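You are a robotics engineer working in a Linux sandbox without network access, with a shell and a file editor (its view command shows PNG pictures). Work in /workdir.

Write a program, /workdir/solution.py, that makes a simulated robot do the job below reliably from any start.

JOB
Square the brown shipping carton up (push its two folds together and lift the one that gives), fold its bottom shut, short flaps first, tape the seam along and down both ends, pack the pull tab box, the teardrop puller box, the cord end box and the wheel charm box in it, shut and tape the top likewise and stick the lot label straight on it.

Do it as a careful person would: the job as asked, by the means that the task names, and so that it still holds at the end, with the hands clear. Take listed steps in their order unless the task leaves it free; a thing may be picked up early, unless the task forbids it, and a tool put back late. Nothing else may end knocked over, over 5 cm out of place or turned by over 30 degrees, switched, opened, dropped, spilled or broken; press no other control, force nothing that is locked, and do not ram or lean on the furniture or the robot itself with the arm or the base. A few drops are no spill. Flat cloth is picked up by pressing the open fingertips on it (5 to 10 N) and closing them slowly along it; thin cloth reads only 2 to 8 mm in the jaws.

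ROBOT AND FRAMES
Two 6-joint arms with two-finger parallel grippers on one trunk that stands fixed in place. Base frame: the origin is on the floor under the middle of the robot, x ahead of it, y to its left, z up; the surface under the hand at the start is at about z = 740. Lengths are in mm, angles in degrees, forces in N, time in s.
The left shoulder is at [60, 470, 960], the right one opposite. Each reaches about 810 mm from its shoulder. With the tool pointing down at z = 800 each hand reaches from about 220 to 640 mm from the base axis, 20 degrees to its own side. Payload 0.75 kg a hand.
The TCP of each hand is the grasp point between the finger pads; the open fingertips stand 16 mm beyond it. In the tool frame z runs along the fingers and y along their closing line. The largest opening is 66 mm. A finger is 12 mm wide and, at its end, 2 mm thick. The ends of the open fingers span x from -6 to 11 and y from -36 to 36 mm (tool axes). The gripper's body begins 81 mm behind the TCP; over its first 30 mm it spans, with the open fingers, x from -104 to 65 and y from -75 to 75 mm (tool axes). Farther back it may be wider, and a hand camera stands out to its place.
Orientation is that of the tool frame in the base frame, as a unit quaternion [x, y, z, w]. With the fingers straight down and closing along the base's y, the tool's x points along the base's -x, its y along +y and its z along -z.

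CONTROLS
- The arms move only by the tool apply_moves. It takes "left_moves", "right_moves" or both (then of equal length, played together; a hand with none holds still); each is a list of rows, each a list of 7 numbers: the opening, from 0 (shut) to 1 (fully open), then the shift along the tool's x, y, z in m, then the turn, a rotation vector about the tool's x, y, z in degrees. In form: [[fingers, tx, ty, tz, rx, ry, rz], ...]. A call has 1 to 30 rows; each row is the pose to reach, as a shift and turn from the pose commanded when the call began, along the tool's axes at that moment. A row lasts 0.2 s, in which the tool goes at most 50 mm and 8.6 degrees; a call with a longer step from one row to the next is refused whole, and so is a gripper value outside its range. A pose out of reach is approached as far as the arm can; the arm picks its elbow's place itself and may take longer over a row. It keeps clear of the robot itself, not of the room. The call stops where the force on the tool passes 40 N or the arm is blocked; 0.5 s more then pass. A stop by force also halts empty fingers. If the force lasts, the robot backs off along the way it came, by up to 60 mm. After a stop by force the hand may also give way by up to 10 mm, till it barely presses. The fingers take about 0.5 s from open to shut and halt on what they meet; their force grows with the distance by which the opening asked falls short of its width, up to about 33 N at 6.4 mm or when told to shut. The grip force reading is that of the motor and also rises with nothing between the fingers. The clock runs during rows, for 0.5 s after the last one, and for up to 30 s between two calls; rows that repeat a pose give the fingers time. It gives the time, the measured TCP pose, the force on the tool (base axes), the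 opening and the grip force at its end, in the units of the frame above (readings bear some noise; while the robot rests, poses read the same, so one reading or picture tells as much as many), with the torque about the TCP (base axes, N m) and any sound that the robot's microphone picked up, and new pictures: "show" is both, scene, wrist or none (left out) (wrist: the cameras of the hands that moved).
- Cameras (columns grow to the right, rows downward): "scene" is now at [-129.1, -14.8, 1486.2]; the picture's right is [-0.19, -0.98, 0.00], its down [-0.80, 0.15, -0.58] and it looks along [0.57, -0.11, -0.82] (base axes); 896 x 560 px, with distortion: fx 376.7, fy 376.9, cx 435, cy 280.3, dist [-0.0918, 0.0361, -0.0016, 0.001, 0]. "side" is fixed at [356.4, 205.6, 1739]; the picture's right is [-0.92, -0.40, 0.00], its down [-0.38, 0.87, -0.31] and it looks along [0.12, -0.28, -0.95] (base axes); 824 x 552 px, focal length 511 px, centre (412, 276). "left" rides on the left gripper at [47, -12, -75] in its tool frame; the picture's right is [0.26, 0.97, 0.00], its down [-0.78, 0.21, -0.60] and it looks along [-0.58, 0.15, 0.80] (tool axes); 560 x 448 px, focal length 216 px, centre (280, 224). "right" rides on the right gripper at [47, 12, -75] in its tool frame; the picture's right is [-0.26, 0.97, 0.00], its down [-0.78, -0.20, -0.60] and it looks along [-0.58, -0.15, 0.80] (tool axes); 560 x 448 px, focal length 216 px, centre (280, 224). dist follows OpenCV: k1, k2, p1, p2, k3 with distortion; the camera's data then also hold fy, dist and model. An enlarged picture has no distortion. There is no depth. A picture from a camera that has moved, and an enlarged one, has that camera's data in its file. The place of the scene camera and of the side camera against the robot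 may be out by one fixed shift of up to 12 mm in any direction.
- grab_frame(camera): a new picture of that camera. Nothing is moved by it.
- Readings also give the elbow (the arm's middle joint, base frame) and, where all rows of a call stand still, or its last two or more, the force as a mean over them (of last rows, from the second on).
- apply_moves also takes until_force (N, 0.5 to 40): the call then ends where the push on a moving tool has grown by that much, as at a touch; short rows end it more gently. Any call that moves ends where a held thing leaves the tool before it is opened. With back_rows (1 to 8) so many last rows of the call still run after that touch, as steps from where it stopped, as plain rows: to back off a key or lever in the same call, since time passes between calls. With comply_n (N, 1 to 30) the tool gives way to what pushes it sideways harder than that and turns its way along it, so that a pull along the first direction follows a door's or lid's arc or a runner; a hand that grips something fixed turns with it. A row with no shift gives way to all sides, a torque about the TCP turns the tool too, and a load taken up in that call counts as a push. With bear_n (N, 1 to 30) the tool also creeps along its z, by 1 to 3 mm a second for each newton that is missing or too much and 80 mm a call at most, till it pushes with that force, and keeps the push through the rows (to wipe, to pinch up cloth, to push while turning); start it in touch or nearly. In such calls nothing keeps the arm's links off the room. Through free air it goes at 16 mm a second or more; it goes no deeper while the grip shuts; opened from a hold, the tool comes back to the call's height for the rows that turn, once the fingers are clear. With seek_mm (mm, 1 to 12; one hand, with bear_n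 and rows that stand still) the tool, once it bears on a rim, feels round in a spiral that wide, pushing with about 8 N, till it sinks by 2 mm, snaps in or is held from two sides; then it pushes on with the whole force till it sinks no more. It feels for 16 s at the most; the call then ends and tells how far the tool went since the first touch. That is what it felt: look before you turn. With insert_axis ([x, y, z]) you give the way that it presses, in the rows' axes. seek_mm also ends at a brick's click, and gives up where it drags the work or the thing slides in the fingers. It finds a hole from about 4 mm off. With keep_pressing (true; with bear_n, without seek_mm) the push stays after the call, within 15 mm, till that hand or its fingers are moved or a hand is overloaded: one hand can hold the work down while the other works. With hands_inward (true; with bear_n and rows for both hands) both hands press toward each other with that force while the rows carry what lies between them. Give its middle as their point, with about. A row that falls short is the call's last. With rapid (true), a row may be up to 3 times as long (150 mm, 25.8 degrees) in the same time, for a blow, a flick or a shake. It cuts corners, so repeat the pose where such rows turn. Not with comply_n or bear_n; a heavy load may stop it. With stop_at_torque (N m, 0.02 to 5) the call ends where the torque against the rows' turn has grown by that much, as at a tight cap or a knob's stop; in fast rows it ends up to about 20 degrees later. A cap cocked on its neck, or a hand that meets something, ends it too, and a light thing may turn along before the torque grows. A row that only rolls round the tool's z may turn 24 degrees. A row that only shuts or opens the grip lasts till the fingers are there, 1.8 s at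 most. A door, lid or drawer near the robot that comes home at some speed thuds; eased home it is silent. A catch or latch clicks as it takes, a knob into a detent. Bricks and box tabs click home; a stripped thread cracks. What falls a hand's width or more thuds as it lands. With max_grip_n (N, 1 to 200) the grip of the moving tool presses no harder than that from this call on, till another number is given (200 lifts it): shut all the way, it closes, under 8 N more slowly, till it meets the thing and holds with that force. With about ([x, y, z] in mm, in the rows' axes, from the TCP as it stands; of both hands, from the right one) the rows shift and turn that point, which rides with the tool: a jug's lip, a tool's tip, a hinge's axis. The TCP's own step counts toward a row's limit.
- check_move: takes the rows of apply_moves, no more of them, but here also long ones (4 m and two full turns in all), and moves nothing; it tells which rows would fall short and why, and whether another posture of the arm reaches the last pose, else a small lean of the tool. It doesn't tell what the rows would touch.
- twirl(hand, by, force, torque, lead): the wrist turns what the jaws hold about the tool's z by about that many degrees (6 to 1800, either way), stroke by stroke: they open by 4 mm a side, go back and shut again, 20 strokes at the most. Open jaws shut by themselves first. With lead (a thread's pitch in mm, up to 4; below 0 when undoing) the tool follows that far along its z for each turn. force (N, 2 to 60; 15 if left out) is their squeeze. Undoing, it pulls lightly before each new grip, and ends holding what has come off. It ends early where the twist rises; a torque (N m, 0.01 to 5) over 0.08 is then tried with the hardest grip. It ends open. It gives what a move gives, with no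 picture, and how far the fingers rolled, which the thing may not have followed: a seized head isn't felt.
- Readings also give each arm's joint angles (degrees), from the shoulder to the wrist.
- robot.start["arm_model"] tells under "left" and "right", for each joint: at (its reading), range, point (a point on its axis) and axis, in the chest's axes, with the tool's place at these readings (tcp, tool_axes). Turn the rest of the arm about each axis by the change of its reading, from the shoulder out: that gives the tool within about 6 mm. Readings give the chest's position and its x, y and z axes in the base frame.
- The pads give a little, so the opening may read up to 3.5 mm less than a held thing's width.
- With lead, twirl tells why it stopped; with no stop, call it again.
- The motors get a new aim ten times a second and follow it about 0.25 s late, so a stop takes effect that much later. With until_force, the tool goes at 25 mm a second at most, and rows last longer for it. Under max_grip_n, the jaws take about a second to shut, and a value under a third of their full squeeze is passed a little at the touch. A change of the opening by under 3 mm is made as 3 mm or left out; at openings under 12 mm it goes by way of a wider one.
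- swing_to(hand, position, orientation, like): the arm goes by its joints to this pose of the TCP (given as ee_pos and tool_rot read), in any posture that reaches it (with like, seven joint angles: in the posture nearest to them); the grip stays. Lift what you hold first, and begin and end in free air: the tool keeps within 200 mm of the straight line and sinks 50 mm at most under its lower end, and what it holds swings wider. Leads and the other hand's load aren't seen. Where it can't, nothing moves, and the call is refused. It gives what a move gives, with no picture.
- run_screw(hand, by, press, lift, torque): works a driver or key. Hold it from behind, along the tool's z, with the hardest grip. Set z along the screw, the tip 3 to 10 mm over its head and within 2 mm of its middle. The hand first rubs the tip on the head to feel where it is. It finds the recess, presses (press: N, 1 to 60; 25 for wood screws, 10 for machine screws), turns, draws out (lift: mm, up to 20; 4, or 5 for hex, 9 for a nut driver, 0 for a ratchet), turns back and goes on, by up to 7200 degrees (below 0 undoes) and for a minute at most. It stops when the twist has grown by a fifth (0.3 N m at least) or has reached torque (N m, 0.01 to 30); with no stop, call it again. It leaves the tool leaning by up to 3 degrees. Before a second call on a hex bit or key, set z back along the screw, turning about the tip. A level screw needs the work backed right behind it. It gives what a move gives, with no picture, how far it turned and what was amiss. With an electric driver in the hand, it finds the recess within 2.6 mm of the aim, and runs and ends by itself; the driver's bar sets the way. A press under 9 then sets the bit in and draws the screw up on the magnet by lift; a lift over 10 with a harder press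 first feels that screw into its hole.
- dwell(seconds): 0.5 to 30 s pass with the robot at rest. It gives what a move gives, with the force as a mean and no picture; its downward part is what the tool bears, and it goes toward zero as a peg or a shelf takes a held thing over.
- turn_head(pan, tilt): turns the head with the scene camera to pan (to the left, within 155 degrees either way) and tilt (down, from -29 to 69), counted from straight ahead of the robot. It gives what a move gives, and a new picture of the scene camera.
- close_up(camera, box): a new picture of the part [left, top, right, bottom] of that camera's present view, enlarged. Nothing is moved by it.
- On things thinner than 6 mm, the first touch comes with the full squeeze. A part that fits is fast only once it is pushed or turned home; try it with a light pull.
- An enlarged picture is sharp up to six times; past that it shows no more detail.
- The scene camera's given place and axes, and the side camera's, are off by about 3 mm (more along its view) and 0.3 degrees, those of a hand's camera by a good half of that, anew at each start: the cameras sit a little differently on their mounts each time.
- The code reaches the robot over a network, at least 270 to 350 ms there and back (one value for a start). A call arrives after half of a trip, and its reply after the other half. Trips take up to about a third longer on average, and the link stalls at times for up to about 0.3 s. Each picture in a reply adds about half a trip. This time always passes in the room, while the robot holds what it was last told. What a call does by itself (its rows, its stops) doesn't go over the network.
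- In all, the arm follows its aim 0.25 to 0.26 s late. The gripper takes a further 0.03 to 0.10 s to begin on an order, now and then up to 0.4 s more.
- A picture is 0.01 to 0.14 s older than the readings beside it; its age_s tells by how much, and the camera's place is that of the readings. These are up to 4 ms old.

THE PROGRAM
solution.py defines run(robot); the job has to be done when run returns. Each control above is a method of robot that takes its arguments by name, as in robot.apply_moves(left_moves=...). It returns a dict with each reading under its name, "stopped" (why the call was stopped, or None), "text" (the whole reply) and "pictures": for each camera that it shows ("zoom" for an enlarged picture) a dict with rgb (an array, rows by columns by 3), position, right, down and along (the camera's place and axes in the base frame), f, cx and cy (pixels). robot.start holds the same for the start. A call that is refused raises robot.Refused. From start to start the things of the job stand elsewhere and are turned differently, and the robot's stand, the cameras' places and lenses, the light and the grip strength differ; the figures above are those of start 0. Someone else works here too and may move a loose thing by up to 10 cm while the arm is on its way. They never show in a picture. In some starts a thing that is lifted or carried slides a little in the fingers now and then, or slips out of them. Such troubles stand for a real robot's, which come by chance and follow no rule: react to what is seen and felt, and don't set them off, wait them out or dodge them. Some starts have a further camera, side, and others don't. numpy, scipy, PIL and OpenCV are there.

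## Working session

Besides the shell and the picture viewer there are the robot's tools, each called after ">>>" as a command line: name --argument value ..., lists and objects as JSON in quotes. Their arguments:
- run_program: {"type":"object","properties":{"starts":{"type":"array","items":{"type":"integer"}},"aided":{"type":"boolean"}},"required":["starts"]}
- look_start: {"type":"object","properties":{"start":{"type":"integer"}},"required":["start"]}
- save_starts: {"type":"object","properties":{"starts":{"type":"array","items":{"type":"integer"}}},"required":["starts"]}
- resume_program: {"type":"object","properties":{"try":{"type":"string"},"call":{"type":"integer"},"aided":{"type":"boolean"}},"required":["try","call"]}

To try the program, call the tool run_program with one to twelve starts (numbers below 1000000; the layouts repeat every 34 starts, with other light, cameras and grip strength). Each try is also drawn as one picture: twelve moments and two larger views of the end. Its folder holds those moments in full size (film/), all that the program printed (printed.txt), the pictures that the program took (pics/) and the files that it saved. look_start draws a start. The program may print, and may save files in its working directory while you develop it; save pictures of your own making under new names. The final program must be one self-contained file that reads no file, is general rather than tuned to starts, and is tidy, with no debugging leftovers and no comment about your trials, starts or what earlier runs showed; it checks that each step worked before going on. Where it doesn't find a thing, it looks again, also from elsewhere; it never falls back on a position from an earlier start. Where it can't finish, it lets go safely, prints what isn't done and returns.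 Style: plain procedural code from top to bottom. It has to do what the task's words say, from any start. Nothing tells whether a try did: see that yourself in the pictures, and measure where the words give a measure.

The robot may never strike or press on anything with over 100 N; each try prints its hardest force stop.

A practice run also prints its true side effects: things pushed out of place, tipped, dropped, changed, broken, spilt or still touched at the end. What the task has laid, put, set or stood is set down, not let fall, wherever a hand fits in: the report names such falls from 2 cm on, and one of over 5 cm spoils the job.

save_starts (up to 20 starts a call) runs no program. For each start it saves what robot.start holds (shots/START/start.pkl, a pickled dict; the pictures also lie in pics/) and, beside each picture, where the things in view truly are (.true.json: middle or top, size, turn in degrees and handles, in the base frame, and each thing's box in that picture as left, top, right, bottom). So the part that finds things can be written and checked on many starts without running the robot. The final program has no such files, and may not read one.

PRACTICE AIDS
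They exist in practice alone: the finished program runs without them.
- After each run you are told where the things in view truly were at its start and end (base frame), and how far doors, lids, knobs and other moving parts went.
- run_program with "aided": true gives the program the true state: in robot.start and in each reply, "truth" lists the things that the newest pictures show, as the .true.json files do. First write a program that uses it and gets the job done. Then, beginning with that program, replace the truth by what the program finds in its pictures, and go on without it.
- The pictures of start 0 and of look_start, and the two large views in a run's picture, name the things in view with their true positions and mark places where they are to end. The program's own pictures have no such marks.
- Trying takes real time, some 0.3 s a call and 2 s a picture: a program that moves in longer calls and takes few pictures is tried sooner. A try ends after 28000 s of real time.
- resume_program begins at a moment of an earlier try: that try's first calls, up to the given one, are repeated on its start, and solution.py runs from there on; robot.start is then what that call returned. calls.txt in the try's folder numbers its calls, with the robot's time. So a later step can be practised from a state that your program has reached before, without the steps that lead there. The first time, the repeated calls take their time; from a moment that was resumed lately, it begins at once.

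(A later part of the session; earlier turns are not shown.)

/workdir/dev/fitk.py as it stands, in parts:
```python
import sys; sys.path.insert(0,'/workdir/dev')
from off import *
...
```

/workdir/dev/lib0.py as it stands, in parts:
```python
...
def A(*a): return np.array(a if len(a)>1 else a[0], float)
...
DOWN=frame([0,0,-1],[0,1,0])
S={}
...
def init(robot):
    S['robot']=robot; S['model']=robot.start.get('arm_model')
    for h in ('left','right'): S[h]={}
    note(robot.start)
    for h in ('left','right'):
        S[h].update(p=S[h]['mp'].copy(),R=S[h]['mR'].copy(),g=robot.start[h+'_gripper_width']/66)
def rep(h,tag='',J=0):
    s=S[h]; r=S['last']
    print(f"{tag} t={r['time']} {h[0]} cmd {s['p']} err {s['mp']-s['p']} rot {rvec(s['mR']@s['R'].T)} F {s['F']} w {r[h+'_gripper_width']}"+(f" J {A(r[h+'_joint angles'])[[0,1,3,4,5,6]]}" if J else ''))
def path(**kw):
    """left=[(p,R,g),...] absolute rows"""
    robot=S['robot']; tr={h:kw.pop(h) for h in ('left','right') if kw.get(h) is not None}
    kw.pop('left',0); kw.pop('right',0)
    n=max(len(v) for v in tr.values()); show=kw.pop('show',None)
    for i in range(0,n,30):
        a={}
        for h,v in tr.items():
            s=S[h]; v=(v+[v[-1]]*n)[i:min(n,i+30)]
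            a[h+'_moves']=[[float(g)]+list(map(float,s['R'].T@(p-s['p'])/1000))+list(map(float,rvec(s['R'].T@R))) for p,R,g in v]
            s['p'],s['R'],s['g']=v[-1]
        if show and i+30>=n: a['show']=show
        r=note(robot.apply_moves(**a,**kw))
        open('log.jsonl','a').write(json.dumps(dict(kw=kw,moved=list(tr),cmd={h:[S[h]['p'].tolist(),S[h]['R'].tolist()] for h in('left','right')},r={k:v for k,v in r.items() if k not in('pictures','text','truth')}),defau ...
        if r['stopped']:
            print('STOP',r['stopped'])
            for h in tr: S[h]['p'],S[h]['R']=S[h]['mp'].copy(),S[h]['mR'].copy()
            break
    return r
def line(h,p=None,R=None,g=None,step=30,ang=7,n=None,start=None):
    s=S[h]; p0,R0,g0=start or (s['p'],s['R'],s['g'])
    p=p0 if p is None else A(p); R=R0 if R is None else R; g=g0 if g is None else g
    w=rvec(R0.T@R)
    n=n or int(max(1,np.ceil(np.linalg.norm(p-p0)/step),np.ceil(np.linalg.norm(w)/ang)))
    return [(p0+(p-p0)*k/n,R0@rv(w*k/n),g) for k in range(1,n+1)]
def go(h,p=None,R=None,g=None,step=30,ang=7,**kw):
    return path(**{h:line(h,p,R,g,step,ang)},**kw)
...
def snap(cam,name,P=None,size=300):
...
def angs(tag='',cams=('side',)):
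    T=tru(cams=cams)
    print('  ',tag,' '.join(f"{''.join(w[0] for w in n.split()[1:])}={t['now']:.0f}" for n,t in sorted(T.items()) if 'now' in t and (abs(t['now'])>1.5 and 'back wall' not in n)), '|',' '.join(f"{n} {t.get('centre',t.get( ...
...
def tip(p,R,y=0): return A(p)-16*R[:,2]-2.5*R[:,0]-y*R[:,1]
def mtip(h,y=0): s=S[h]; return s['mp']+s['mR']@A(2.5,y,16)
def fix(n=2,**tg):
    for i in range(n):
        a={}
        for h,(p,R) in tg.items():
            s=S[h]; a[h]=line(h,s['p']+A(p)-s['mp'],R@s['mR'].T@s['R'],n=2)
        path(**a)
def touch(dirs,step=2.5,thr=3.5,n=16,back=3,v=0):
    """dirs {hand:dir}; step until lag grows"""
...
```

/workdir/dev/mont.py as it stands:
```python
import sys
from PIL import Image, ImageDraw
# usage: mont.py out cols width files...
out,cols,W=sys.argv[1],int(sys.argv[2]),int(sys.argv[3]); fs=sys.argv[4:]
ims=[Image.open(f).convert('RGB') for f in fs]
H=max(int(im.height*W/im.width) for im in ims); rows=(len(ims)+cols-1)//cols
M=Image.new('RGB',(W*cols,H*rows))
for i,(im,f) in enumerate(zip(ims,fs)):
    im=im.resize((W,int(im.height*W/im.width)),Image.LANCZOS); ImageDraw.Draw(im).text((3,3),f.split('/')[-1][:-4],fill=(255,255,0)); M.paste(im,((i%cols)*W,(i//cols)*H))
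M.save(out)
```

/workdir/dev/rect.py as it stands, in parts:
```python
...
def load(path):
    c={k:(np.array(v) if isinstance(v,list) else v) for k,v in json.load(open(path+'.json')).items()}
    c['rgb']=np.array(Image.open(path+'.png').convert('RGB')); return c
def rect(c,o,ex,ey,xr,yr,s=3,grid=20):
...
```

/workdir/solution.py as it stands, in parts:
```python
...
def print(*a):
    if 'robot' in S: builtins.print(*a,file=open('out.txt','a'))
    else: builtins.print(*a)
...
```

View /workdir/start0/pics/000_scene.png

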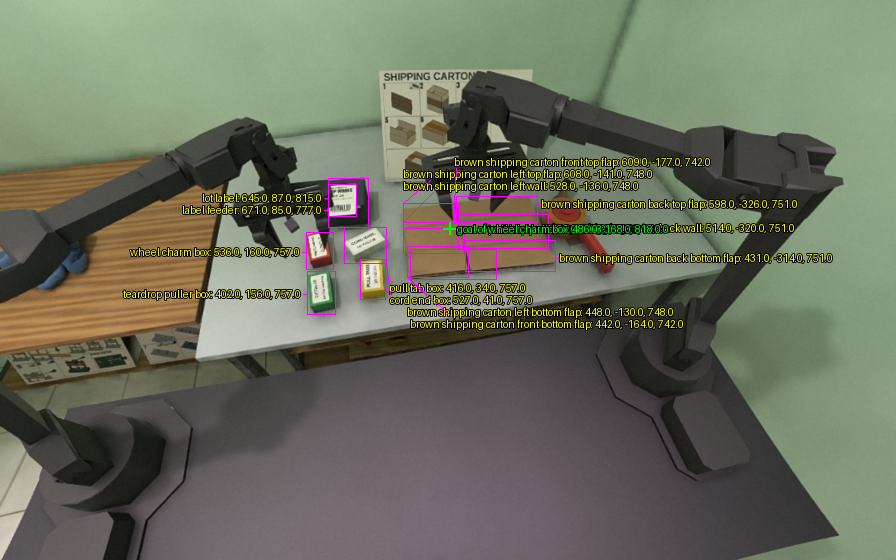

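```bash
cd /workdir; ls runs/008_start27 runs/008_start27/film | head -80; cat runs/008_start27/out.txt runs/008_start27/printed.txt | head -80; cat dev/e3.py; cat runs/008_start27/calls.txt | head -60
```

```text
runs/008_start27:
a0.json
a0.png
b15.json
b15.png
b40.json
b40.png
b70.json
b70.png
b90.json
b90.png
c0.json
c0.png
calls.txt
film
film.png
log.jsonl
pics
printed.txt
solution.py

runs/008_start27/film:
00_0s.png
01_6s.png
02_12s.png
03_17s.png
04_20s.png
05_24s.png
06_24s.png
07_28s.png
08_32s.png
09_37s.png
10_48s.png
11_49s.png
 t=5.7 l cmd [424.8   4.7 812.6] err [-1.1 -0.2 -0.1] rot [ 0.4 -0.1 -0. ] F [-8.7  5.4  3.2] w 66.0 gf 0.0 J [  40.2   45.1   82.2   65.3   41.6 -102.1] stop None
 t=5.7 r cmd [ 388.8 -406.2  816. ] err [-2.8  4.6  0.5] rot [ 0.9  0.4 -0.2] F [-7.4  0.7  2.7] w 66.0 gf 0.0 J [   1.3   13.9  126.3   27.5   41.6 -104.6] stop None
760 t=7.3 l cmd [424.8   4.7 772.6] err [-2.  -0.2  1.1] rot [ 0.2  0.2 -0.1] F [-7.8  7.6  4.7] w 66.0 gf 0.1 J [  40.2   50.1   81.4   69.9   40.3 -108.1] stop None
 t=7.3 r cmd [ 388.8 -406.2  776. ] err [1.3 4.9 2.4] rot [ 1.2 -0.2 -0. ] F [ 2.4 -0.6  5.1] w 66.0 gf 0.0 J [   1.2   20.5  126.5   32.3   35.2 -110.8] stop None
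750 t=8.9 l cmd [424.8   4.7 762.6] err [-1.  -0.9  2.2] rot [ 0.2  0.3 -0.1] F [-6.7  5.8  6. ] w 66.0 gf 0.0 J [  40.2   51.5   80.7   70.8   40.1 -109.1] stop None
 t=8.9 r cmd [ 388.8 -406.2  766. ] err [0.6 5.  1.7] rot [ 1.1 -0.1 -0. ] F [ 0.9 -0.5  3.7] w 66.0 gf 0.0 J [   1.2   22.4  126.5   33.8   33.7 -112.5] stop None
742 t=10.5 l cmd [424.8   4.7 754.6] err [ 0.3 -2.1 10.2] rot [-0.4  0.4  0.1] F [-10.8  11.8  16.1] w 66.0 gf 0.0 J [  40.1   51.8   80.4   71.6   40.2 -109.5] stop None
 t=10.5 r cmd [ 388.8 -406.2  758. ] err [0.4 4.9 3.4] rot [ 1.2 -0.  -0.1] F [-3.8 -2.  11.4] w 66.0 gf 0.1 J [   1.2   23.5  126.6   34.8   32.8 -113.7] stop None
736 t=12.1 l cmd [424.8   4.7 748.6] err [ 1.5 -2.3 15.6] rot [-0.9  1.   0.5] F [-15.7  19.2  22.9] w 66.0 gf 0.0 J [  39.9   52.1   80.1   72.1   40.6 -109.5] stop None
 t=12.1 r cmd [ 388.8 -406.2  752. ] err [1.  4.3 9. ] rot [ 1.6 -0.1 -0.6] F [-8.9 -5.7 32.1] w 66.0 gf 0.4 J [   0.9   23.6  126.6   35.5   32.8 -114.2] stop None
 t=13.7 l cmd [423.8  -6.3 754.6] err [7.5 3.9 9.8] rot [-0.5  0.4  0.8] F [-10.4  14.5  14.8] w 66.0 gf 0.0 J [  40.2   52.8   78.3   70.8   40.1 -107.8] stop None
 t=13.7 r cmd [ 390.  -393.3  758. ] err [-0.6 -8.8  3.1] rot [ 1.1  0.2 -0.9] F [ -9.2 -11.3  20.8] w 66.0 gf 0.0 J [   1.1   23.5  126.6   34.8   32.7 -112.8] stop None
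    bbf=0 btf=0 bw=178 fbf=0 ftf=0 lbf=0 ltf=0 lw=2 | C [413.0, -130.0, 742.0] y-95.0 t0 C inside [373.0, -127.0, 818.0] y-95.0 tNone
 t=16.9 l cmd [423.5 -10.2 754.6] err [9.5 5.2 9.6] rot [-0.5  0.3  1.1] F [-9.1 15.2 14. ] w 66.0 gf 0.0 J [  40.3   53.2   77.6   70.5   39.8 -107.1] stop None
 t=16.9 r cmd [ 391.  -381.3  758. ] err [ -1.7 -20.8   3. ] rot [ 0.8  0.2 -1. ] F [-15.9 -19.4  26.8] w 66.0 gf 0.2 J [   1.3   23.5  126.6   34.2   32.6 -112.2] stop None
    bbf=0 btf=0 bw=178 fbf=0 ftf=0 lbf=0 ltf=0 lw=2 | C [413.0, -130.0, 742.0] y-95.0 t0 C inside [373.0, -127.0, 818.0] y-95.0 tNone
 t=19.7 l cmd [423.5 -10.2 754.6] err [9.5 5.2 9.6] rot [-0.5  0.5  1.1] F [-8.8 16.4 15.3] w 66.0 gf 0.2 J [  40.3   53.2   77.5   70.4   39.9 -106.8] stop None
15 t=19.7 r cmd [ 391.5 -376.2  792.9] err [ -1.2 -14.5  -7.8] rot [ 0.4  1.2 -2.8] F [-0.7 -9.8 -7.7] w 66.0 gf 0.2 J [   3.5   19.6  125.8   30.    36.1 -103.2] stop None
    bbf=0 btf=0 bw=178 fbf=0 ftf=0 lbf=0 ltf=0 lw=2 | C [414.0, -127.0, 749.0] y-93.0 t4 C inside [375.0, -119.0, 826.0] y-93.0 tNone
 t=23.7 l cmd [423.5 -10.2 754.6] err [9.6 5.3 9.6] rot [-0.4  0.4  1.2] F [-8.5 16.1 15.6] w 66.0 gf 0.4 J [  40.3   53.2   77.4   70.3   39.9 -106.8] stop None
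40 t=23.7 r cmd [ 393.7 -350.4  850.4] err [  3.1 -31.   -6.9] rot [-0.5  0.4 -2.1] F [ -1.2 -18.2  -3.9] w 66.0 gf 0.0 J [  5.6  11.1 122.7  22.9  45.2 -93.4] stop None
    bbf=0 bw=178 fbf=0 ftf=0 lbf=0 ltf=0 lw=2 rbf=-0 | C [417.0, -124.0, 767.0] y-92.0 t13 C inside [377.0, -106.0, 841.0] y-92.0 tNone
 t=27.7 l cmd [423.5 -10.2 754.6] err [12.3  5.5  9.9] rot [-0.5 -0.   1.6] F [-6.3 10.3 10.5] w 66.0 gf 0.1 J [  40.2   53.2   77.3   70.4   39.4 -106.9] stop None
70 t=27.7 r cmd [ 398.9 -291.   895. ] err [ 0.3 -5.1 -0.4] rot [ 0.6  0.1 -0.4] F [-4.  -5.   0.9] w 66.0 gf 0.1 J [ 18.8   8.1 114.9  20.6  51.6 -77.9] stop None
    bbf=0 btf=0 bw=107 ftf=0 lbf=0 ltf=0 lw=73 rbf=1 rtf=-0 | C [417.0, -131.0, 742.0] y-92.0 t0 C inside [377.0, -129.0, 818.0] y-92.0 tNone
 t=31.7 l cmd [423.5 -10.2 754.6] err [8.5 1.4 9.9] rot [-0.6  0.2  1.3] F [-6.   6.4 10.4] w 66.0 gf 0.0 J [  40.8   53.3   77.2   70.6   39.4 -106.8] stop None
90 t=31.7 r cmd [ 403.2 -241.9  904. ] err [-1. -2.  1.] rot [ 0.6  0.3 -0.3] F [-7.8 -5.7 -0.5] w 66.0 gf 0.0 J [ 26.2  10.9 108.7  19.   52.8 -69.1] stop None
    bbf=0 bw=104 ftf=0 lbf=0 ltf=0 lw=76 rbf=1 rtf=-0 rw=76 | C [417.0, -133.0, 776.0] y-93.0 t18 C inside [379.0, -107.0, 849.0] y-93.0 tNone
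   rel bbf=0 bw=126 fbf=0 lbf=0 ltf=0 lw=54 rbf=1 rtf=-0 rw=54 | C [419.0, -136.0, 760.0] y-92.0 t10 C inside [380.0, -121.0, 836.0] y-92.0 tNone
   10s bbf=0 btf=0 bw=152 fbf=0 ftf=0 lbf=0 ltf=0 lw=28 rw=28 | C [419.0, -138.0, 742.0] y-92.0 t0 C inside [380.0, -137.0, 818.0] y-92.0 tNone
def run(robot):
    init(robot)
    G=rv([0,0,6]); o=A(430,-498,769)
    P=o+G@A(-42,-14,0); R=G@DOWN
    go('right',P+[0,0,120],R)
    T=tru('gun'); print(T['red tape gun'])
    go('right',P+[0,0,2],R,step=15); rep('right')
    snap('right','a0')
    go('right',g=0); rep('right')
    snap('right','a1')
    go('right',P+[0,0,80],step=10); rep('right'); tru('gun')
    snap('right','a2'); snap('side','a3',P,500)
    go('right',[390,-400,1000],Z(90)@DOWN); rep('right'); tru('gun')
    go('right',[420,-330,1030],frame([1,0,0],[0,-1,0]),ang=5); rep('right'); tru('gun')
    snap('right','a4'); snap('side','a5',[400,-330,950],500)
    go('right',[420,-200,1030],X(-60)@frame([1,0,0],[0,-1,0]),ang=5); rep('right'); tru('gun')
    snap('right','a6'); snap('scene','a7',[400,-250,950],500)
1 5.7 s apply_moves
2 7.3 s apply_moves
3 8.9 s apply_moves
4 10.5 s apply_moves
5 12.1 s apply_moves
6 13.7 s apply_moves
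7 14.0 s grab_frame
8 14.4 s close_up
9 15.1 s grab_frame
10 16.9 s apply_moves
11 17.2 s grab_frame
12 19.7 s apply_moves
13 20.0 s grab_frame
14 20.4 s grab_frame
15 20.8 s close_up
16 23.7 s apply_moves
17 24.0 s grab_frame
18 24.4 s grab_frame
19 24.9 s close_up
20 27.7 s apply_moves
21 28.0 s grab_frame
22 28.4 s grab_frame
23 28.8 s close_up
24 31.7 s apply_moves
25 32.0 s grab_frame
26 32.5 s grab_frame
27 32.9 s close_up
28 36.0 s apply_moves
29 36.3 s grab_frame
30 36.7 s grab_frame
31 37.2 s close_up
32 48.4 s dwell
33 48.7 s grab_framecat: runs/008_start27/out.txt: No such file or directory
```

```bash
cd /workdir; tail -32 runs/008_start27/solution.py; python3 dev/mont.py v/a.png 3 560 runs/008_start27/{a0,b15,b40,b70,b90,c0}.png; python3 -c "
import json
t=json.load(open('shots/27/pics/000_scene.true.json'))
for x in (t if isinstance(t,list) else t.get('things',t)): print(x)
" 2>&1 | cut -c1-420 | head -40; ls shots/27/pics
```

```text
    for k,j in enumerate((0,1,3,4,5,6)):
        a=unit(m['axis'][j]); c=A(m['point'][j]); pts.append(R@c+t+[0,0,960]); axs.append(R@a)
        Q=rv(a*(q[k]-m['at'][j])); t=R@(c-Q@c)+t; R=R@Q
    return R@A(m['tcp'])+t+[0,0,960],R@A(m['tool_axes']).T,A(pts),A(axs)
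def ik(h,p,R,q):
    q=A(q).copy(); lim=A([S['model'][h]['range'][j] for j in (0,1,3,4,5,6)])
    for it in range(80):
        p1,R1,pts,axs=fk(h,q); e=np.r_[A(p)-p1,np.radians(rvec(R@R1.T))*200]
        if np.linalg.norm(e)<.2: break
        J=np.vstack([np.cross(axs,p1-pts).T,axs.T*200])
        d=np.degrees(J.T@np.linalg.solve(J@J.T+100*np.eye(6),e)); q=np.clip(q+d*min(1,15/np.abs(d).max()),lim[:,0],lim[:,1])
    return q,np.linalg.norm(e)
S['left']={}; S['right']={}; Z=lambda a:rv([0,0,a]); X=lambda a:rv([a,0,0]); Y=lambda a:rv([0,a,0])
def tip(p,R): return A(p)-16*R[:,2]-2.5*R[:,0]
def run(robot):
    init(robot)
    c=A(413,-130,0); C=Z(-5)   # x: away, y: left
    W=lambda x,y,z: c+C@A(x,y,z)
    RL=C@X(-48)@Z(-90)@DOWN; RR=C@X(17)@Z(90)@DOWN
    path(left=line('left',tip(W(0,125,800),RL),RL,n=25),right=line('right',tip(W(0,-275,800),RR),RR,n=25)); rep('left'); rep('right')
    for z in (760,750,742,736):
        path(left=line('left',tip(W(0,125,z),RL),RL,n=4),right=line('right',tip(W(0,-275,z),RR),RR,n=4)); rep('left',z); rep('right')
    path(left=line('left',tip(W(0,114,742),RL),RL,n=4),right=line('right',tip(W(0,-262,742),RR),RR,n=4)); rep('left'); rep('right')
    snap('side','a0',W(0,-75,750),650); angs()
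    path(left=line('left',tip(W(0,110,742),RL),RL,n=4),right=line('right',tip(W(0,-250,742),RR),RR,n=4)); rep('left'); rep('right'); angs()
    def arc(a,pre): a=np.radians(a); return tip(W(0,-112-150*np.cos(a)+pre,742+150*np.sin(a)-4),RR)
    for a0,a1,pre in ((3,15,12),(15,40,8),(40,70,4),(70,90,2)):
        path(right=[(arc(a,pre),RR,1) for a in np.linspace(a0,a1,8)]); rep('left'); rep('right',a1); angs()
        snap('scene',f'b{a1}',W(0,-75,790),600)
    go('right',S['right']['p']+C@A(0,-80,30),step=10); angs('rel')
    snap('scene','c0',W(0,-75,790),600)
    robot.dwell(seconds=10); angs('10s')
{'name': 'brown shipping carton', 'centre': [413.0, -130.0, 742.0], 'size': [220.0, 91.0, 4.0], 'yaw': -95.0, 'tilt': 0, 'foot_top_z': [740.0, 743.0]}
{'name': 'pull tab box', 'centre': [299.0, 132.0, 757.0], 'size': [90.0, 52.0, 34.0], 'yaw': -64.0, 'tilt': 0, 'foot_top_z': [740.0, 774.0], 'box': [349, 312, 404, 360]}
{'name': 'brown shipping carton inside', 'top': [373.0, -127.0, 818.0], 'size': [208.0, 138.0], 'yaw': -95.0}
{'name': 'teardrop puller box', 'centre': [299.0, 277.0, 757.0], 'size': [90.0, 52.0, 34.0], 'yaw': -96.0, 'tilt': 0, 'foot_top_z': [740.0, 774.0], 'box': [270, 312, 328, 352]}
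{'name': 'cord end box', 'centre': [458.0, 186.0, 757.0], 'size': [90.0, 52.0, 34.0], 'yaw': 2.0, 'tilt': 0, 'foot_top_z': [740.0, 774.0], 'box': [344, 245, 376, 290]}
{'name': 'wheel charm box', 'centre': [462.0, 280.0, 757.0], 'size': [90.0, 52.0, 34.0], 'yaw': -137.0, 'tilt': 0, 'foot_top_z': [740.0, 774.0], 'box': [294, 240, 339, 288]}
{'name': 'lot label', 'centre': [594.0, 174.0, 815.0], 'size': [76.0, 114.0, 0.0], 'yaw': -93.0, 'tilt': 0, 'foot_top_z': [814.0, 816.0], 'box': [350, 182, 395, 222]}
{'name': 'brown shipping carton left bottom flap', 'centre': [336.0, -89.0, 748.0], 'handles': [[304.0, -111.0, 749.0]], 'moves': 'turns', 'axis': [-0.08, -1.0, 0.03], 'pivot': [374.0, -92.0, 748.0], 'now': 0.0, 'shut_open': [90.0, 0.0], 'box': [456, 306, 535, 348]}
{'name': 'brown shipping carton front bottom flap', 'centre': [329.0, -124.0, 742.0], 'handles': [[302.0, -86.0, 742.0]], 'moves': 'turns', 'axis': [0.08, 1.0, 0.0], 'pivot': [367.0, -127.0, 742.0], 'now': 0.0, 'shut_open': [90.0, 0.0], 'box': [456, 318, 572, 357]}
{'name': 'brown shipping carton left wall', 'centre': [416.0, -95.0, 748.0], 'moves': 'turns', 'axis': [-1.0, 0.08, 0.0], 'pivot': [410.0, -170.0, 749.0], 'now': 2.0, 'shut_open': [90.0, 0.0], 'box': [458, 273, 536, 314]}
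{'name': 'brown shipping carton left top flap', 'centre': [495.0, -102.0, 748.0], 'handles': [[525.0, -104.0, 748.0]], 'moves': 'turns', 'axis': [0.08, 1.0, -0.03], 'pivot': [457.0, -99.0, 748.0], 'now': 0.0, 'shut_open': [90.0, 0.0], 'box': [465, 246, 535, 279]}
{'name': 'brown shipping carton back bottom flap', 'centre': [318.0, -273.0, 751.0], 'handles': [[285.0, -306.0, 751.0]], 'moves': 'turns', 'axis': [-0.08, -1.0, 0.0], 'pivot': [356.0, -276.0, 751.0], 'now': 0.0, 'shut_open': [90.0, 0.0], 'box': [538, 314, 656, 365]}
{'name': 'brown shipping carton front top flap', 'centre': [496.0, -137.0, 742.0], 'handles': [[526.0, -139.0, 742.0]], 'moves': 'turns', 'axis': [-0.08, -1.0, 0.0], 'pivot': [458.0, -134.0, 742.0], 'now': 0.0, 'shut_open': [90.0, 0.0], 'box': [467, 245, 538, 279]}
{'name': 'label feeder', 'centre': [620.0, 172.0, 777.0], 'size': [120.0, 118.0, 75.0], 'yaw': -93.0, 'tilt': 0, 'foot_top_z': [740.0, 815.0], 'box': [343, 174, 408, 235]}
{'name': 'brown shipping carton back wall', 'centre': [401.0, -280.0, 751.0], 'moves': 'turns', 'axis': [-1.0, 0.08, 0.0], 'pivot': [392.0, -389.0, 749.0], 'now': 178.0, 'shut_open': [90.0, 0.0], 'box': [535, 278, 652, 329]}
000_left.json
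000_left.png
000_left.true.json
000_right.json
000_right.png
000_right.true.json
000_scene.json
000_scene.png
000_scene.true.json
000_side.json
000_side.png
000_side.true.json
```

View /workdir/v/a.png

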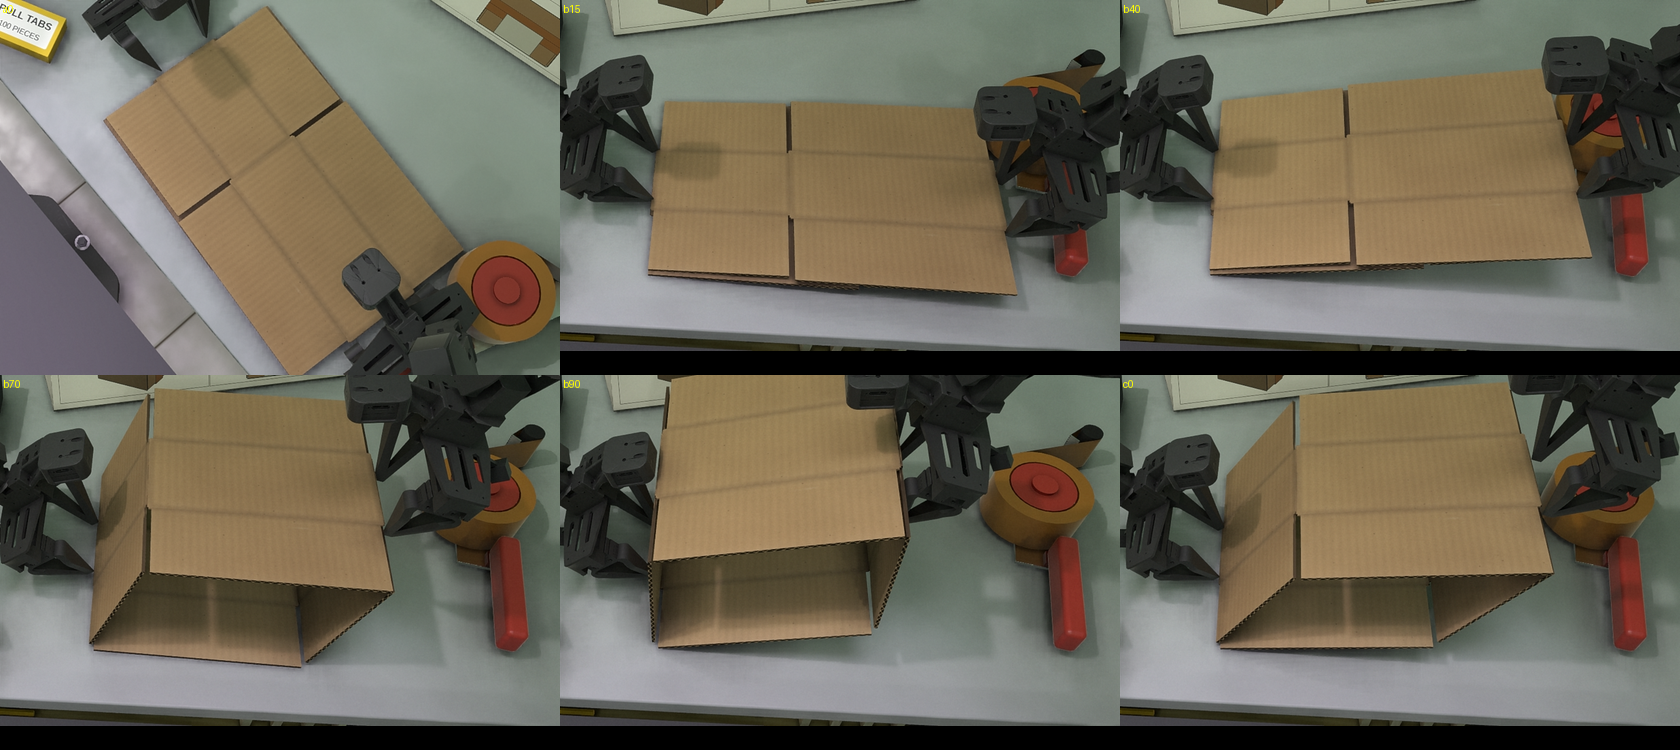

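```bash
cd /workdir; python3 -c "import mujoco" 2>&1 | tail -1; cat > dev/lay.py <<'E'
import json,glob,numpy as np,cv2
def truth(s):
    T={}
    for f in glob.glob(f'/workdir/shots/{s}/pics/*.true.json'):
        t=json.load(open(f))
        for x in (t if isinstance(t,list) else t.get('things',t)): T[x['name'].replace('brown shipping carton','C')]=x
    return T
if __name__=='__main__':
    import pickle,sys
    sys.path.insert(0,'/workdir/dev'); from rect import *
    tiles=[]
    for s in range(34):
        T=truth(s); st=pickle.load(open(f'/workdir/shots/{s}/start.pkl','rb'))
        f=lambda n:'%4d %4d %4d'%(*T[n]['centre'][:2],T[n]['yaw']) if n in T else '   -    -    -'
        print(s,'C',f('C'),'|gun',f('red tape gun'),'|fd',f('label feeder'),'side' in st['pictures'])
        c=st['pictures']['scene']
        im=rect(c,A(0,0,740),A(0,-1,0),A(1,0,0),(-600,750),(150,900),s=.24,grid=100)
        cv2.putText(im,str(s),(150,20),0,.6,(255,0,0),2); tiles.append(im)
    tiles+= [tiles[0]*0]
    Image.fromarray(np.vstack([np.hstack(tiles[i:i+5]) for i in range(0,35,5)])).save('/workdir/v/a.png')
E
python3 dev/lay.py
```

```text
0 C    -    -    - |gun    -    -    - |fd  671   85  -95 True
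1 C  424 -117  -65 |gun    -    -    - |fd  679  125  -78 True
2 C  468 -109  -87 |gun    -    -    - |fd  617  105  -74 True
3 C  470  -90  -90 |gun    -    -    - |fd  680  165  -90 True
4 C  439 -120  -91 |gun    -    -    - |fd  613  167  -90 True
5 C  339 -191  -52 |gun    -    -    - |fd  580  115  -90 True
6 C  370 -240  -90 |gun    -    -    - |fd  580   15  -90 True
7 C  398 -152  -88 |gun    -    -    - |fd  601  102  -77 True
8 C  405 -196  -58 |gun    -    -    - |fd  630   71  -87 True
9 C  414  -77  -72 |gun    -    -    - |fd  630  215  -90 True
10 C    -    -    - |gun    -    -    - |fd    -    -    - True
11 C    -    -    - |gun    -    -    - |fd  663   79  -81 True
12 C    -    -    - |gun    -    -    - |fd    -    -    - True
13 C  470  -90  -90 |gun    -    -    - |fd    -    -    - True
14 C  470 -140  -90 |gun    -    -    - |fd  680  115  -90 True
15 C  509 -138  -89 |gun    -    -    - |fd  730  158  -89 True
16 C  470 -140  -90 |gun    -    -    - |fd  680  115  -90 True
17 C    -    -    - |gun    -    -    - |fd  624  162  -79 True
18 C  427 -208  -84 |gun    -    -    - |fd  622   25  -82 True
19 C    -    -    - |gun    -    -    - |fd  627   37  -90 True
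20 C  449 -268  -70 |gun    -    -    - |fd    -    -    - True
21 C  433 -234 -118 |gun    -    -    - |fd  630   50 -108 True
22 C  429 -127  -73 |gun    -    -    - |fd  673   97  -91 True
23 C  384 -215  -90 |gun    -    -    - |fd  630   65  -90 True
24 C    -    -    - |gun    -    -    - |fd  626  171  -98 True
25 C  409 -194  -82 |gun    -    -    - |fd  629   77  -96 True
26 C  470 -140  -90 |gun    -    -    - |fd  680  115  -90 True
27 C  413 -130  -95 |gun    -    -    - |fd  620  172  -93 True
28 C  471 -109  -63 |gun    -    -    - |fd  664   68 -107 True
29 C    -    -    - |gun    -    -    - |fd  680  215  -90 True
30 C  435 -147 -108 |gun    -    -    - |fd  625  167  -85 True
31 C  412 -223  -83 |gun    -    -    - |fd  630   65  -90 True
32 C  436 -245  -68 |gun    -    -    - |fd  618   49  -84 True
33 C    -    -    - |gun    -    -    - |fd  648  100  -94 True
```

View /workdir/v/a.png

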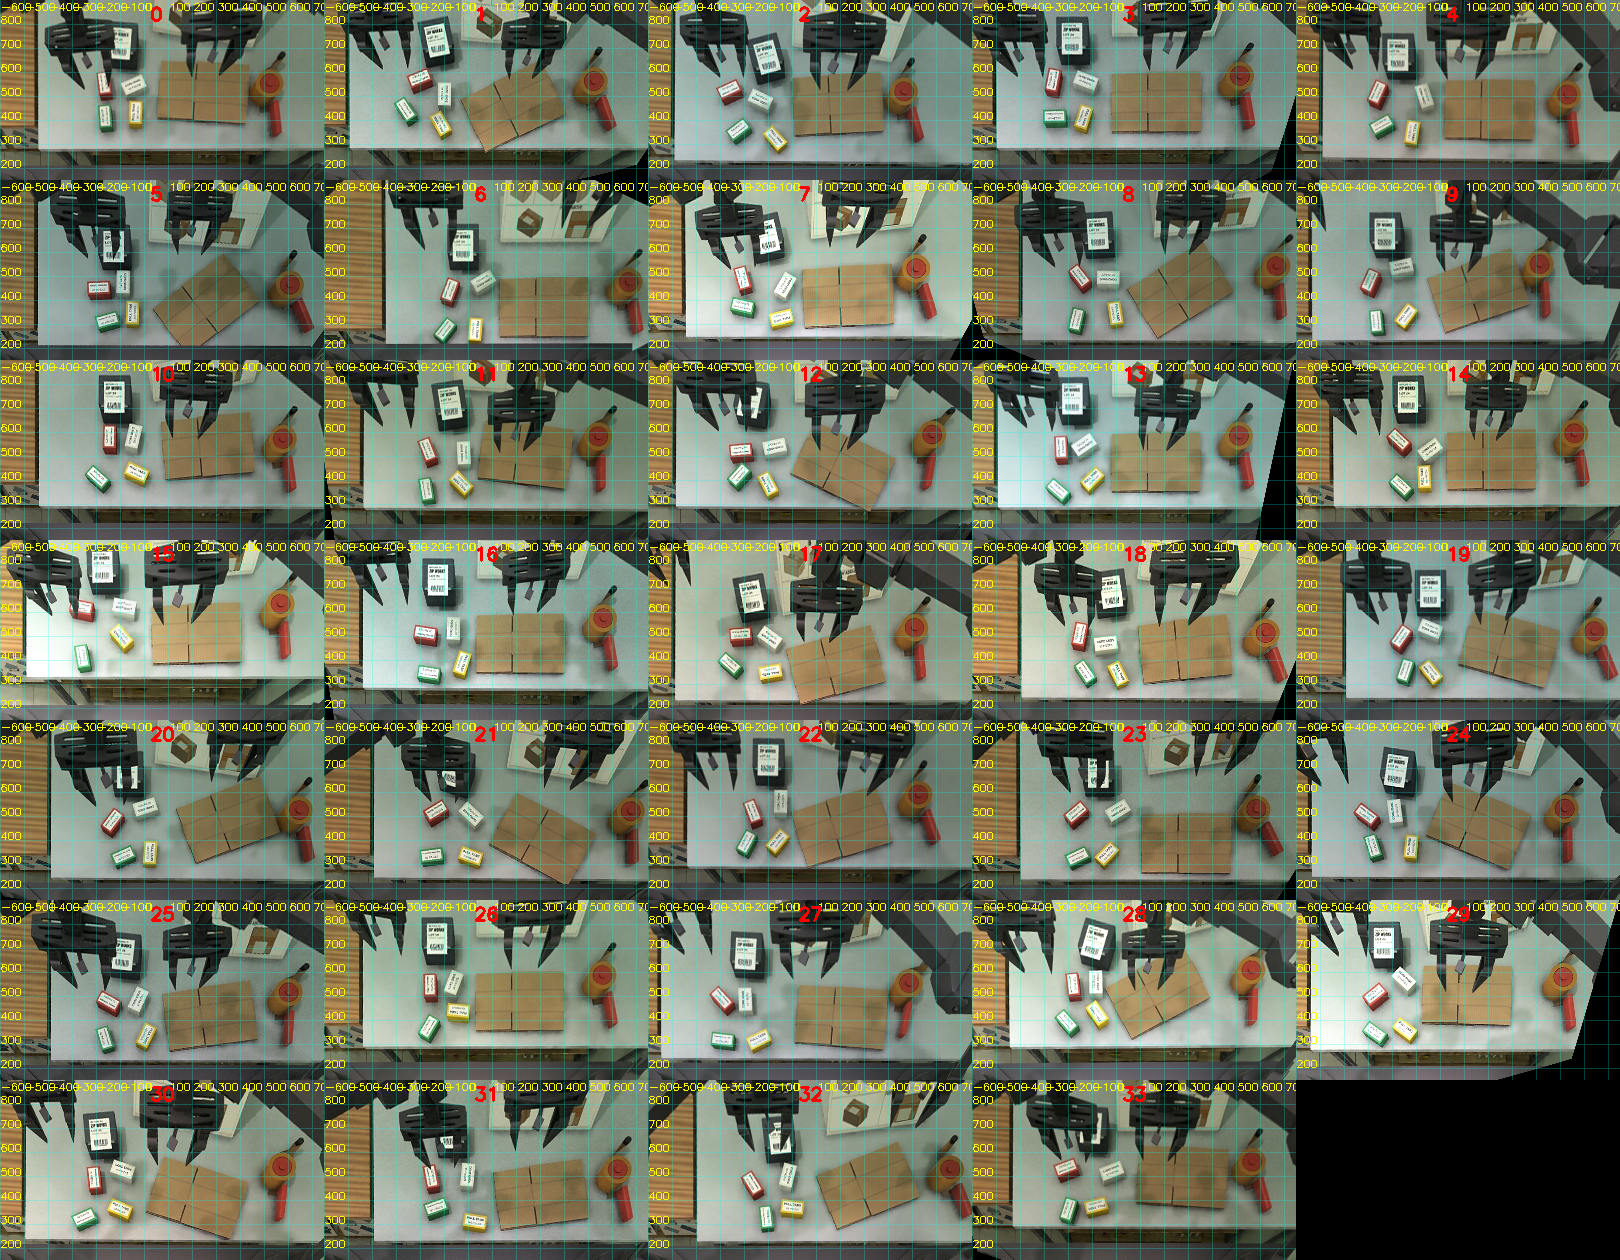

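```bash
cd /workdir; python3 - <<'E'
s=open('dev/lib0.py').read()
s=s.replace("""            for h in tr: S[h]['p'],S[h]['R']=S[h]['mp'].copy(),S[h]['mR'].copy()""","""            for h in (('left','right') if 'block' in str(r['stopped']) else tr): S[h]['p'],S[h]['R']=S[h]['mp'].copy(),S[h]['mR'].copy()""")
open('dev/lib0.py','w').write(s)
E
cat > dev/e6.py <<'E'
def run(robot):
    init(robot)
    c=A(413,-130,0); C=Z(-5)   # x: away, y: left
    W=lambda x,y,z: c+C@A(x,y,z)
    RL=C@X(-27)@Z(-90)@DOWN; RR=C@X(10)@DOWN
    path(left=line('left',tip(W(0,128,800),RL),RL,.5,n=25),right=line('right',tip(W(0,-276,800),RR,-33),RR,n=25))
    L,R=tip(W(0,128,762),RL),tip(W(0,-276,760),RR,-33)
    path(left=line('left',L,RL,n=4),right=line('right',R,RR,n=4))
    fix(1,left=(L,RL),right=(R,RR))
    touch({'left':[0,0,-1],'right':[0,0,-1]},v=1,back=3); rep('left'); rep('right'); print(mtip('left'),mtip('right',-33))
    z=mtip('right',-33)[2]
    R=tip(W(0,-272,z+9),RR,-33); go('right',R); fix(2,right=(R,RR)); rep('right'); print(mtip('right',-33))
    go('left',S['left']['p']+C@A(0,-18,0),step=4); rep('left')
    snap('left','l0',mtip('left'),80)
    go('right',S['right']['p']+C@A(0,16,0),step=4); rep('right'); angs()
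    snap('right','r0',mtip('right',-33),80)
    for d in range(3):
        go('right',S['right']['p']+C@A(0,7,0),step=2); rep('right',d); rep('left'); angs()
    snap('right','r1',mtip('right',-33),80); snap('left','l1',mtip('left'),80)
    for d in range(5):
        go('right',S['right']['p']+C@A(0,3,10),step=2); rep('right',d); rep('left'); angs()
    snap('right','r2',mtip('right',-33),80); snap('left','l2',mtip('left'),80)
E
cat dev/lib0.py dev/e6.py > solution.py
```

```text
(no output)
```

>>> run_program --starts '[27]' --aided true

```text
start 27: the program ran to its end; ended at 50 s after 47 calls; force stops 0; side effects: lot carton back is still touched; lot carton left is still touched; picture: runs/013_start27/film.png
truly, at the start (base frame, mm): brown shipping carton middle [413.0, -130.0, 742.0], turned -95.0 degrees; pull tab box middle [299.0, 132.0, 757.0], turned -64.0 degrees; brown shipping carton inside top [373.0, -127.0, 818.0], turned -95.0 degrees; teardrop puller box middle [299.0, 277.0, 757.0], turned -96.0 degrees; cord end box middle [458.0, 186.0, 757.0], turned 2.0 degrees; wheel charm box middle [462.0, 280.0, 757.0], turned -137.0 degrees; lot label middle [594.0, 174.0, 815.0], turned -93.0 degrees; brown shipping carton left bottom flap middle [336.0, -89.0, 748.0], turned to 0.0 degrees (shut 90.0, open 0.0); brown shipping carton front bottom flap middle [329.0, -124.0, 742.0], turned to 0.0 degrees (shut 90.0, open 0.0); brown shipping carton left wall middle [416.0, -95.0, 748.0], turned to 2.0 degrees (shut 90.0, open 0.0); brown shipping carton left top flap middle [495.0, -102.0, 748.0], turned to 0.0 degrees (shut 90.0, open 0.0); brown shipping carton back bottom flap middle [318.0, -273.0, 751.0], turned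 to 0.0 degrees (shut 90.0, open 0.0); brown shipping carton front top flap middle [496.0, -137.0, 742.0], turned to 0.0 degrees (shut 90.0, open 0.0); label feeder middle [620.0, 172.0, 777.0], turned -93.0 degrees; brown shipping carton back wall middle [401.0, -280.0, 751.0], turned to 178.0 degrees (shut 90.0, open 0.0)
truly, at the end (base frame, mm): brown shipping carton middle [413.0, -121.0, 755.0], turned -92.0 degrees; pull tab box middle [299.0, 132.0, 757.0], turned -64.0 degrees; brown shipping carton inside top [374.0, -110.0, 832.0], turned -92.0 degrees; teardrop puller box middle [299.0, 277.0, 757.0], turned -96.0 degrees; cord end box middle [458.0, 186.0, 757.0], turned 2.0 degrees; wheel charm box middle [462.0, 280.0, 757.0], turned -137.0 degrees; lot label middle [594.0, 174.0, 815.0], turned -93.0 degrees; brown shipping carton back wall middle [408.0, -269.0, 783.0], turned to 177.9 degrees (shut 90.0, open 0.0); brown shipping carton left wall middle [415.0, -86.0, 758.0], turned to 2.1 degrees (shut 90.0, open 0.0); brown shipping carton left top flap middle [495.0, -88.0, 758.0], turned to 0.0 degrees (shut 90.0, open 0.0); brown shipping carton back bottom flap middle [324.0, -266.0, 783.0], turned to 0.0 degrees (shut 90.0, open 0.0); brown shipping carton back top flap middle [492.0, -272.0, 783.0], turned to 0.0 degrees (shut 90.0, open 0.0); brown shipping carton front top flap middle [497.0, -124.0, 755.0], turned to 0.0 degrees (shut 90.0, open 0.0); brown shipping carton left bottom flap middle [335.0, -83.0, 758.0], turned to 0.0 degrees (shut 90.0, open 0.0); red tape gun middle [468.0, -456.0, 769.0], turned -12.0 degrees; brown shipping carton front bottom flap middle [330.0, -118.0, 755.0], turned to 0.0 degrees (shut 90.0, open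 0.0)
truly, parts that move: brown shipping carton left bottom flap turns from 90 (shut) to 0 (open) degrees: 0 at the start, 0 to 0 on the way, 0 at the end; brown shipping carton front bottom flap turns from 90 (shut) to 0 (open) degrees: 0 at the start, 0 to 0 on the way, 0 at the end; brown shipping carton left wall turns from 90 (shut) to 0 (open) degrees: 2 at the start, 2 to 2.1 on the way, 2.1 at the end; brown shipping carton left top flap turns from 90 (shut) to 0 (open) degrees: 0 at the start, 0 to 0 on the way, 0 at the end; brown shipping carton back bottom flap turns from 90 (shut) to 0 (open) degrees: 0 at the start, 0 to 0 on the way, 0 at the end; brown shipping carton front top flap turns from 90 (shut) to 0 (open) degrees: 0 at the start, 0 to 0 on the way, 0 at the end; brown shipping carton back wall turns from 90 (shut) to 0 (open) degrees: 178 at the start, 177.9 to 178 on the way, 177.9 at the end; brown shipping carton back top flap turns from 90 (shut) to 0 (open) degrees: 0 at the start, 0 to 0 on the way, 0 at the end
```

```bash
cd /workdir; cut -c1-170 runs/013_start27/out.txt; python3 dev/mont.py v/a.png 3 500 runs/013_start27/{l0,l1,l2,r0,r1,r2}.png
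```

```text
  lag [('left', np.float64(2.0), array([-7.8,  8.6,  4.3])), ('right', np.float64(2.5), array([ 0.2, -0.1,  4.2]))]
  lag [('left', np.float64(3.7), array([-4. ,  4.4,  3.5])), ('right', np.float64(2.2), array([ 1.2, -0.3,  5.3]))]
  lag [('left', np.float64(2.2), array([-4.2,  6.4,  4.1])), ('right', np.float64(2.6), array([ 2.6, -0.8,  4.4]))]
  lag [('left', np.float64(3.9), array([-3. ,  4. ,  4.1])), ('right', np.float64(2.0), array([0.3, 0.9, 4.2]))]
  lag [('left', np.float64(3.4), array([-2.2,  4.4,  3.8])), ('right', np.float64(2.0), array([0.7, 0.5, 4.7]))]
  lag [('left', np.float64(2.2), array([-6.2,  7.8,  4.4])), ('right', np.float64(2.2), array([1. , 0.5, 4.3]))]
  lag [('left', np.float64(2.9), array([-5.5,  5.7,  2.9])), ('right', np.float64(2.2), array([ 0.2, -0.4,  6. ]))]
  lag [('left', np.float64(4.1), array([-7. ,  7.9,  7.1])), ('right', np.float64(4.2), array([-2.3, -0.4, 13.6]))]
  lag [('left', np.float64(6.5), array([-10.4,  12.2,  11.8])), ('right', np.float64(6.6), array([-4.3, -1.9, 20.9]))]
 t=18.5 l cmd [422.9   2.5 755.6] err [1.9 0.9 2.5] rot [0.2 0.  0.1] F [-5.5  7.9  6.7] w 33.6
 t=18.5 r cmd [ 392.8 -380.5  759.4] err [0.7 5.1 2.7] rot [ 1.2 -0.4 -0.6] F [-2.9 -0.6 10.4] w 65.8
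[424.3  -1.6 742.7] [ 388.  -404.7  740.6]
 t=21.9 r cmd [ 399.4 -376.7  777.2] err [-4.1  5.5 -5.7] rot [0.7 1.2 0.4] F [ 4.5  1.1 -5.1] w 66.0
[ 390.4 -400.6  750. ]
 t=23.7 l cmd [421.3 -15.5 755.6] err [4.4 3.1 2.3] rot [ 0.3 -0.1  0.4] F [-10.1  11.6   4.9] w 33.0
 t=26.3 r cmd [ 400.8 -360.8  777.2] err [-2.5 -5.7 -3.5] rot [ 0.6  0.9 -0.7] F [-4.5 -5.5 -2. ] w 66.0
    lw=2 | C [409.0, -135.0, 742.0] y-92.0 t0
0 t=29.4 r cmd [ 401.4 -353.8  777.2] err [ -2.7 -10.1  -2.9] rot [ 0.6  0.9 -1.3] F [-5.6 -8.7  0.7] w 66.0
 t=29.4 l cmd [421.3 -15.5 755.6] err [12.6  9.1  2.4] rot [ 0.3 -0.2  0.8] F [-8.1 12.7  6.6] w 33.0
    lw=2 | C [410.0, -132.0, 742.0] y-92.0 t0
1 t=31.4 r cmd [ 402.  -346.8  777.2] err [ -0.2 -14.1  -1.7] rot [ 0.5  0.5 -1.6] F [ -8.  -10.4   2.2] w 66.0
 t=31.4 l cmd [421.3 -15.5 755.6] err [16.7 12.2  2.4] rot [ 0.3 -0.3  1.3] F [-4.7 12.9  6.7] w 33.0
    lw=2 | C [411.0, -129.0, 743.0] y-92.0 t1
2 t=33.5 r cmd [ 402.6 -339.9  777.2] err [  1.4 -18.1  -1.8] rot [ 0.3  0.4 -1.8] F [ -9.  -12.6   2.8] w 66.0
 t=33.5 l cmd [421.3 -15.5 755.6] err [20.6 15.1  2.5] rot [ 0.4 -0.4  1.7] F [-4.2 12.8  6.2] w 33.0
    lw=2 | C [412.0, -126.0, 743.0] y-92.0 t1
0 t=38.2 r cmd [ 402.9 -336.9  787.2] err [ -2.5 -19.3 -10.6] rot [-0.1  1.7 -2.1] F [ -1.1 -11.   -7.8] w 66.0
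 t=38.2 l cmd [421.3 -15.5 755.6] err [22.  16.3  2.1] rot [ 0.4 -0.4  1.7] F [-2.7 11.5  7.1] w 32.8
    lw=2 | C [411.0, -125.0, 743.0] y-92.0 t1
1 t=40.6 r cmd [ 403.2 -333.9  797.2] err [ -2.7 -21.  -10.9] rot [-0.3  1.8 -2.1] F [  0.  -11.6  -9.3] w 66.0
 t=40.6 l cmd [421.3 -15.5 755.6] err [22.8 17.   2.5] rot [ 0.5 -0.5  1.8] F [-2.6 12.1  6.2] w 32.8
    lw=2 | C [412.0, -124.0, 746.0] y-92.0 t2
2 t=43.1 r cmd [ 403.4 -330.9  807.2] err [ -1.5 -22.2 -10.4] rot [-0.3  1.7 -2.1] F [ -1.3 -12.4  -7.4] w 66.0
 t=43.1 l cmd [421.3 -15.5 755.6] err [24.  18.1  2.2] rot [ 0.5 -0.5  1.9] F [-1.8 11.3  7.1] w 32.8
    lw=2 | C [412.0, -123.0, 749.0] y-92.0 t4
3 t=45.5 r cmd [ 403.7 -327.9  817.2] err [ -0.6 -23.2 -10.3] rot [-0.4  1.7 -2.1] F [ -0.5 -13.   -7.4] w 66.0
 t=45.5 l cmd [421.3 -15.5 755.6] err [25.1 19.   2.6] rot [ 0.5 -0.5  1.9] F [-1.4 11.1  7. ] w 32.8
    lw=2 | C [413.0, -122.0, 752.0] y-92.0 t6
4 t=47.9 r cmd [ 404.  -324.9  827.2] err [ -0.5 -24.8 -10.4] rot [-0.5  1.7 -2.1] F [  0.1 -13.5  -7.1] w 66.0
 t=47.9 l cmd [421.3 -15.5 755.6] err [25.6 19.5  2.6] rot [ 0.5 -0.5  1.9] F [-1.  11.4  6.8] w 32.8
    lw=2 | C [413.0, -122.0, 755.0] y-92.0 t7
```

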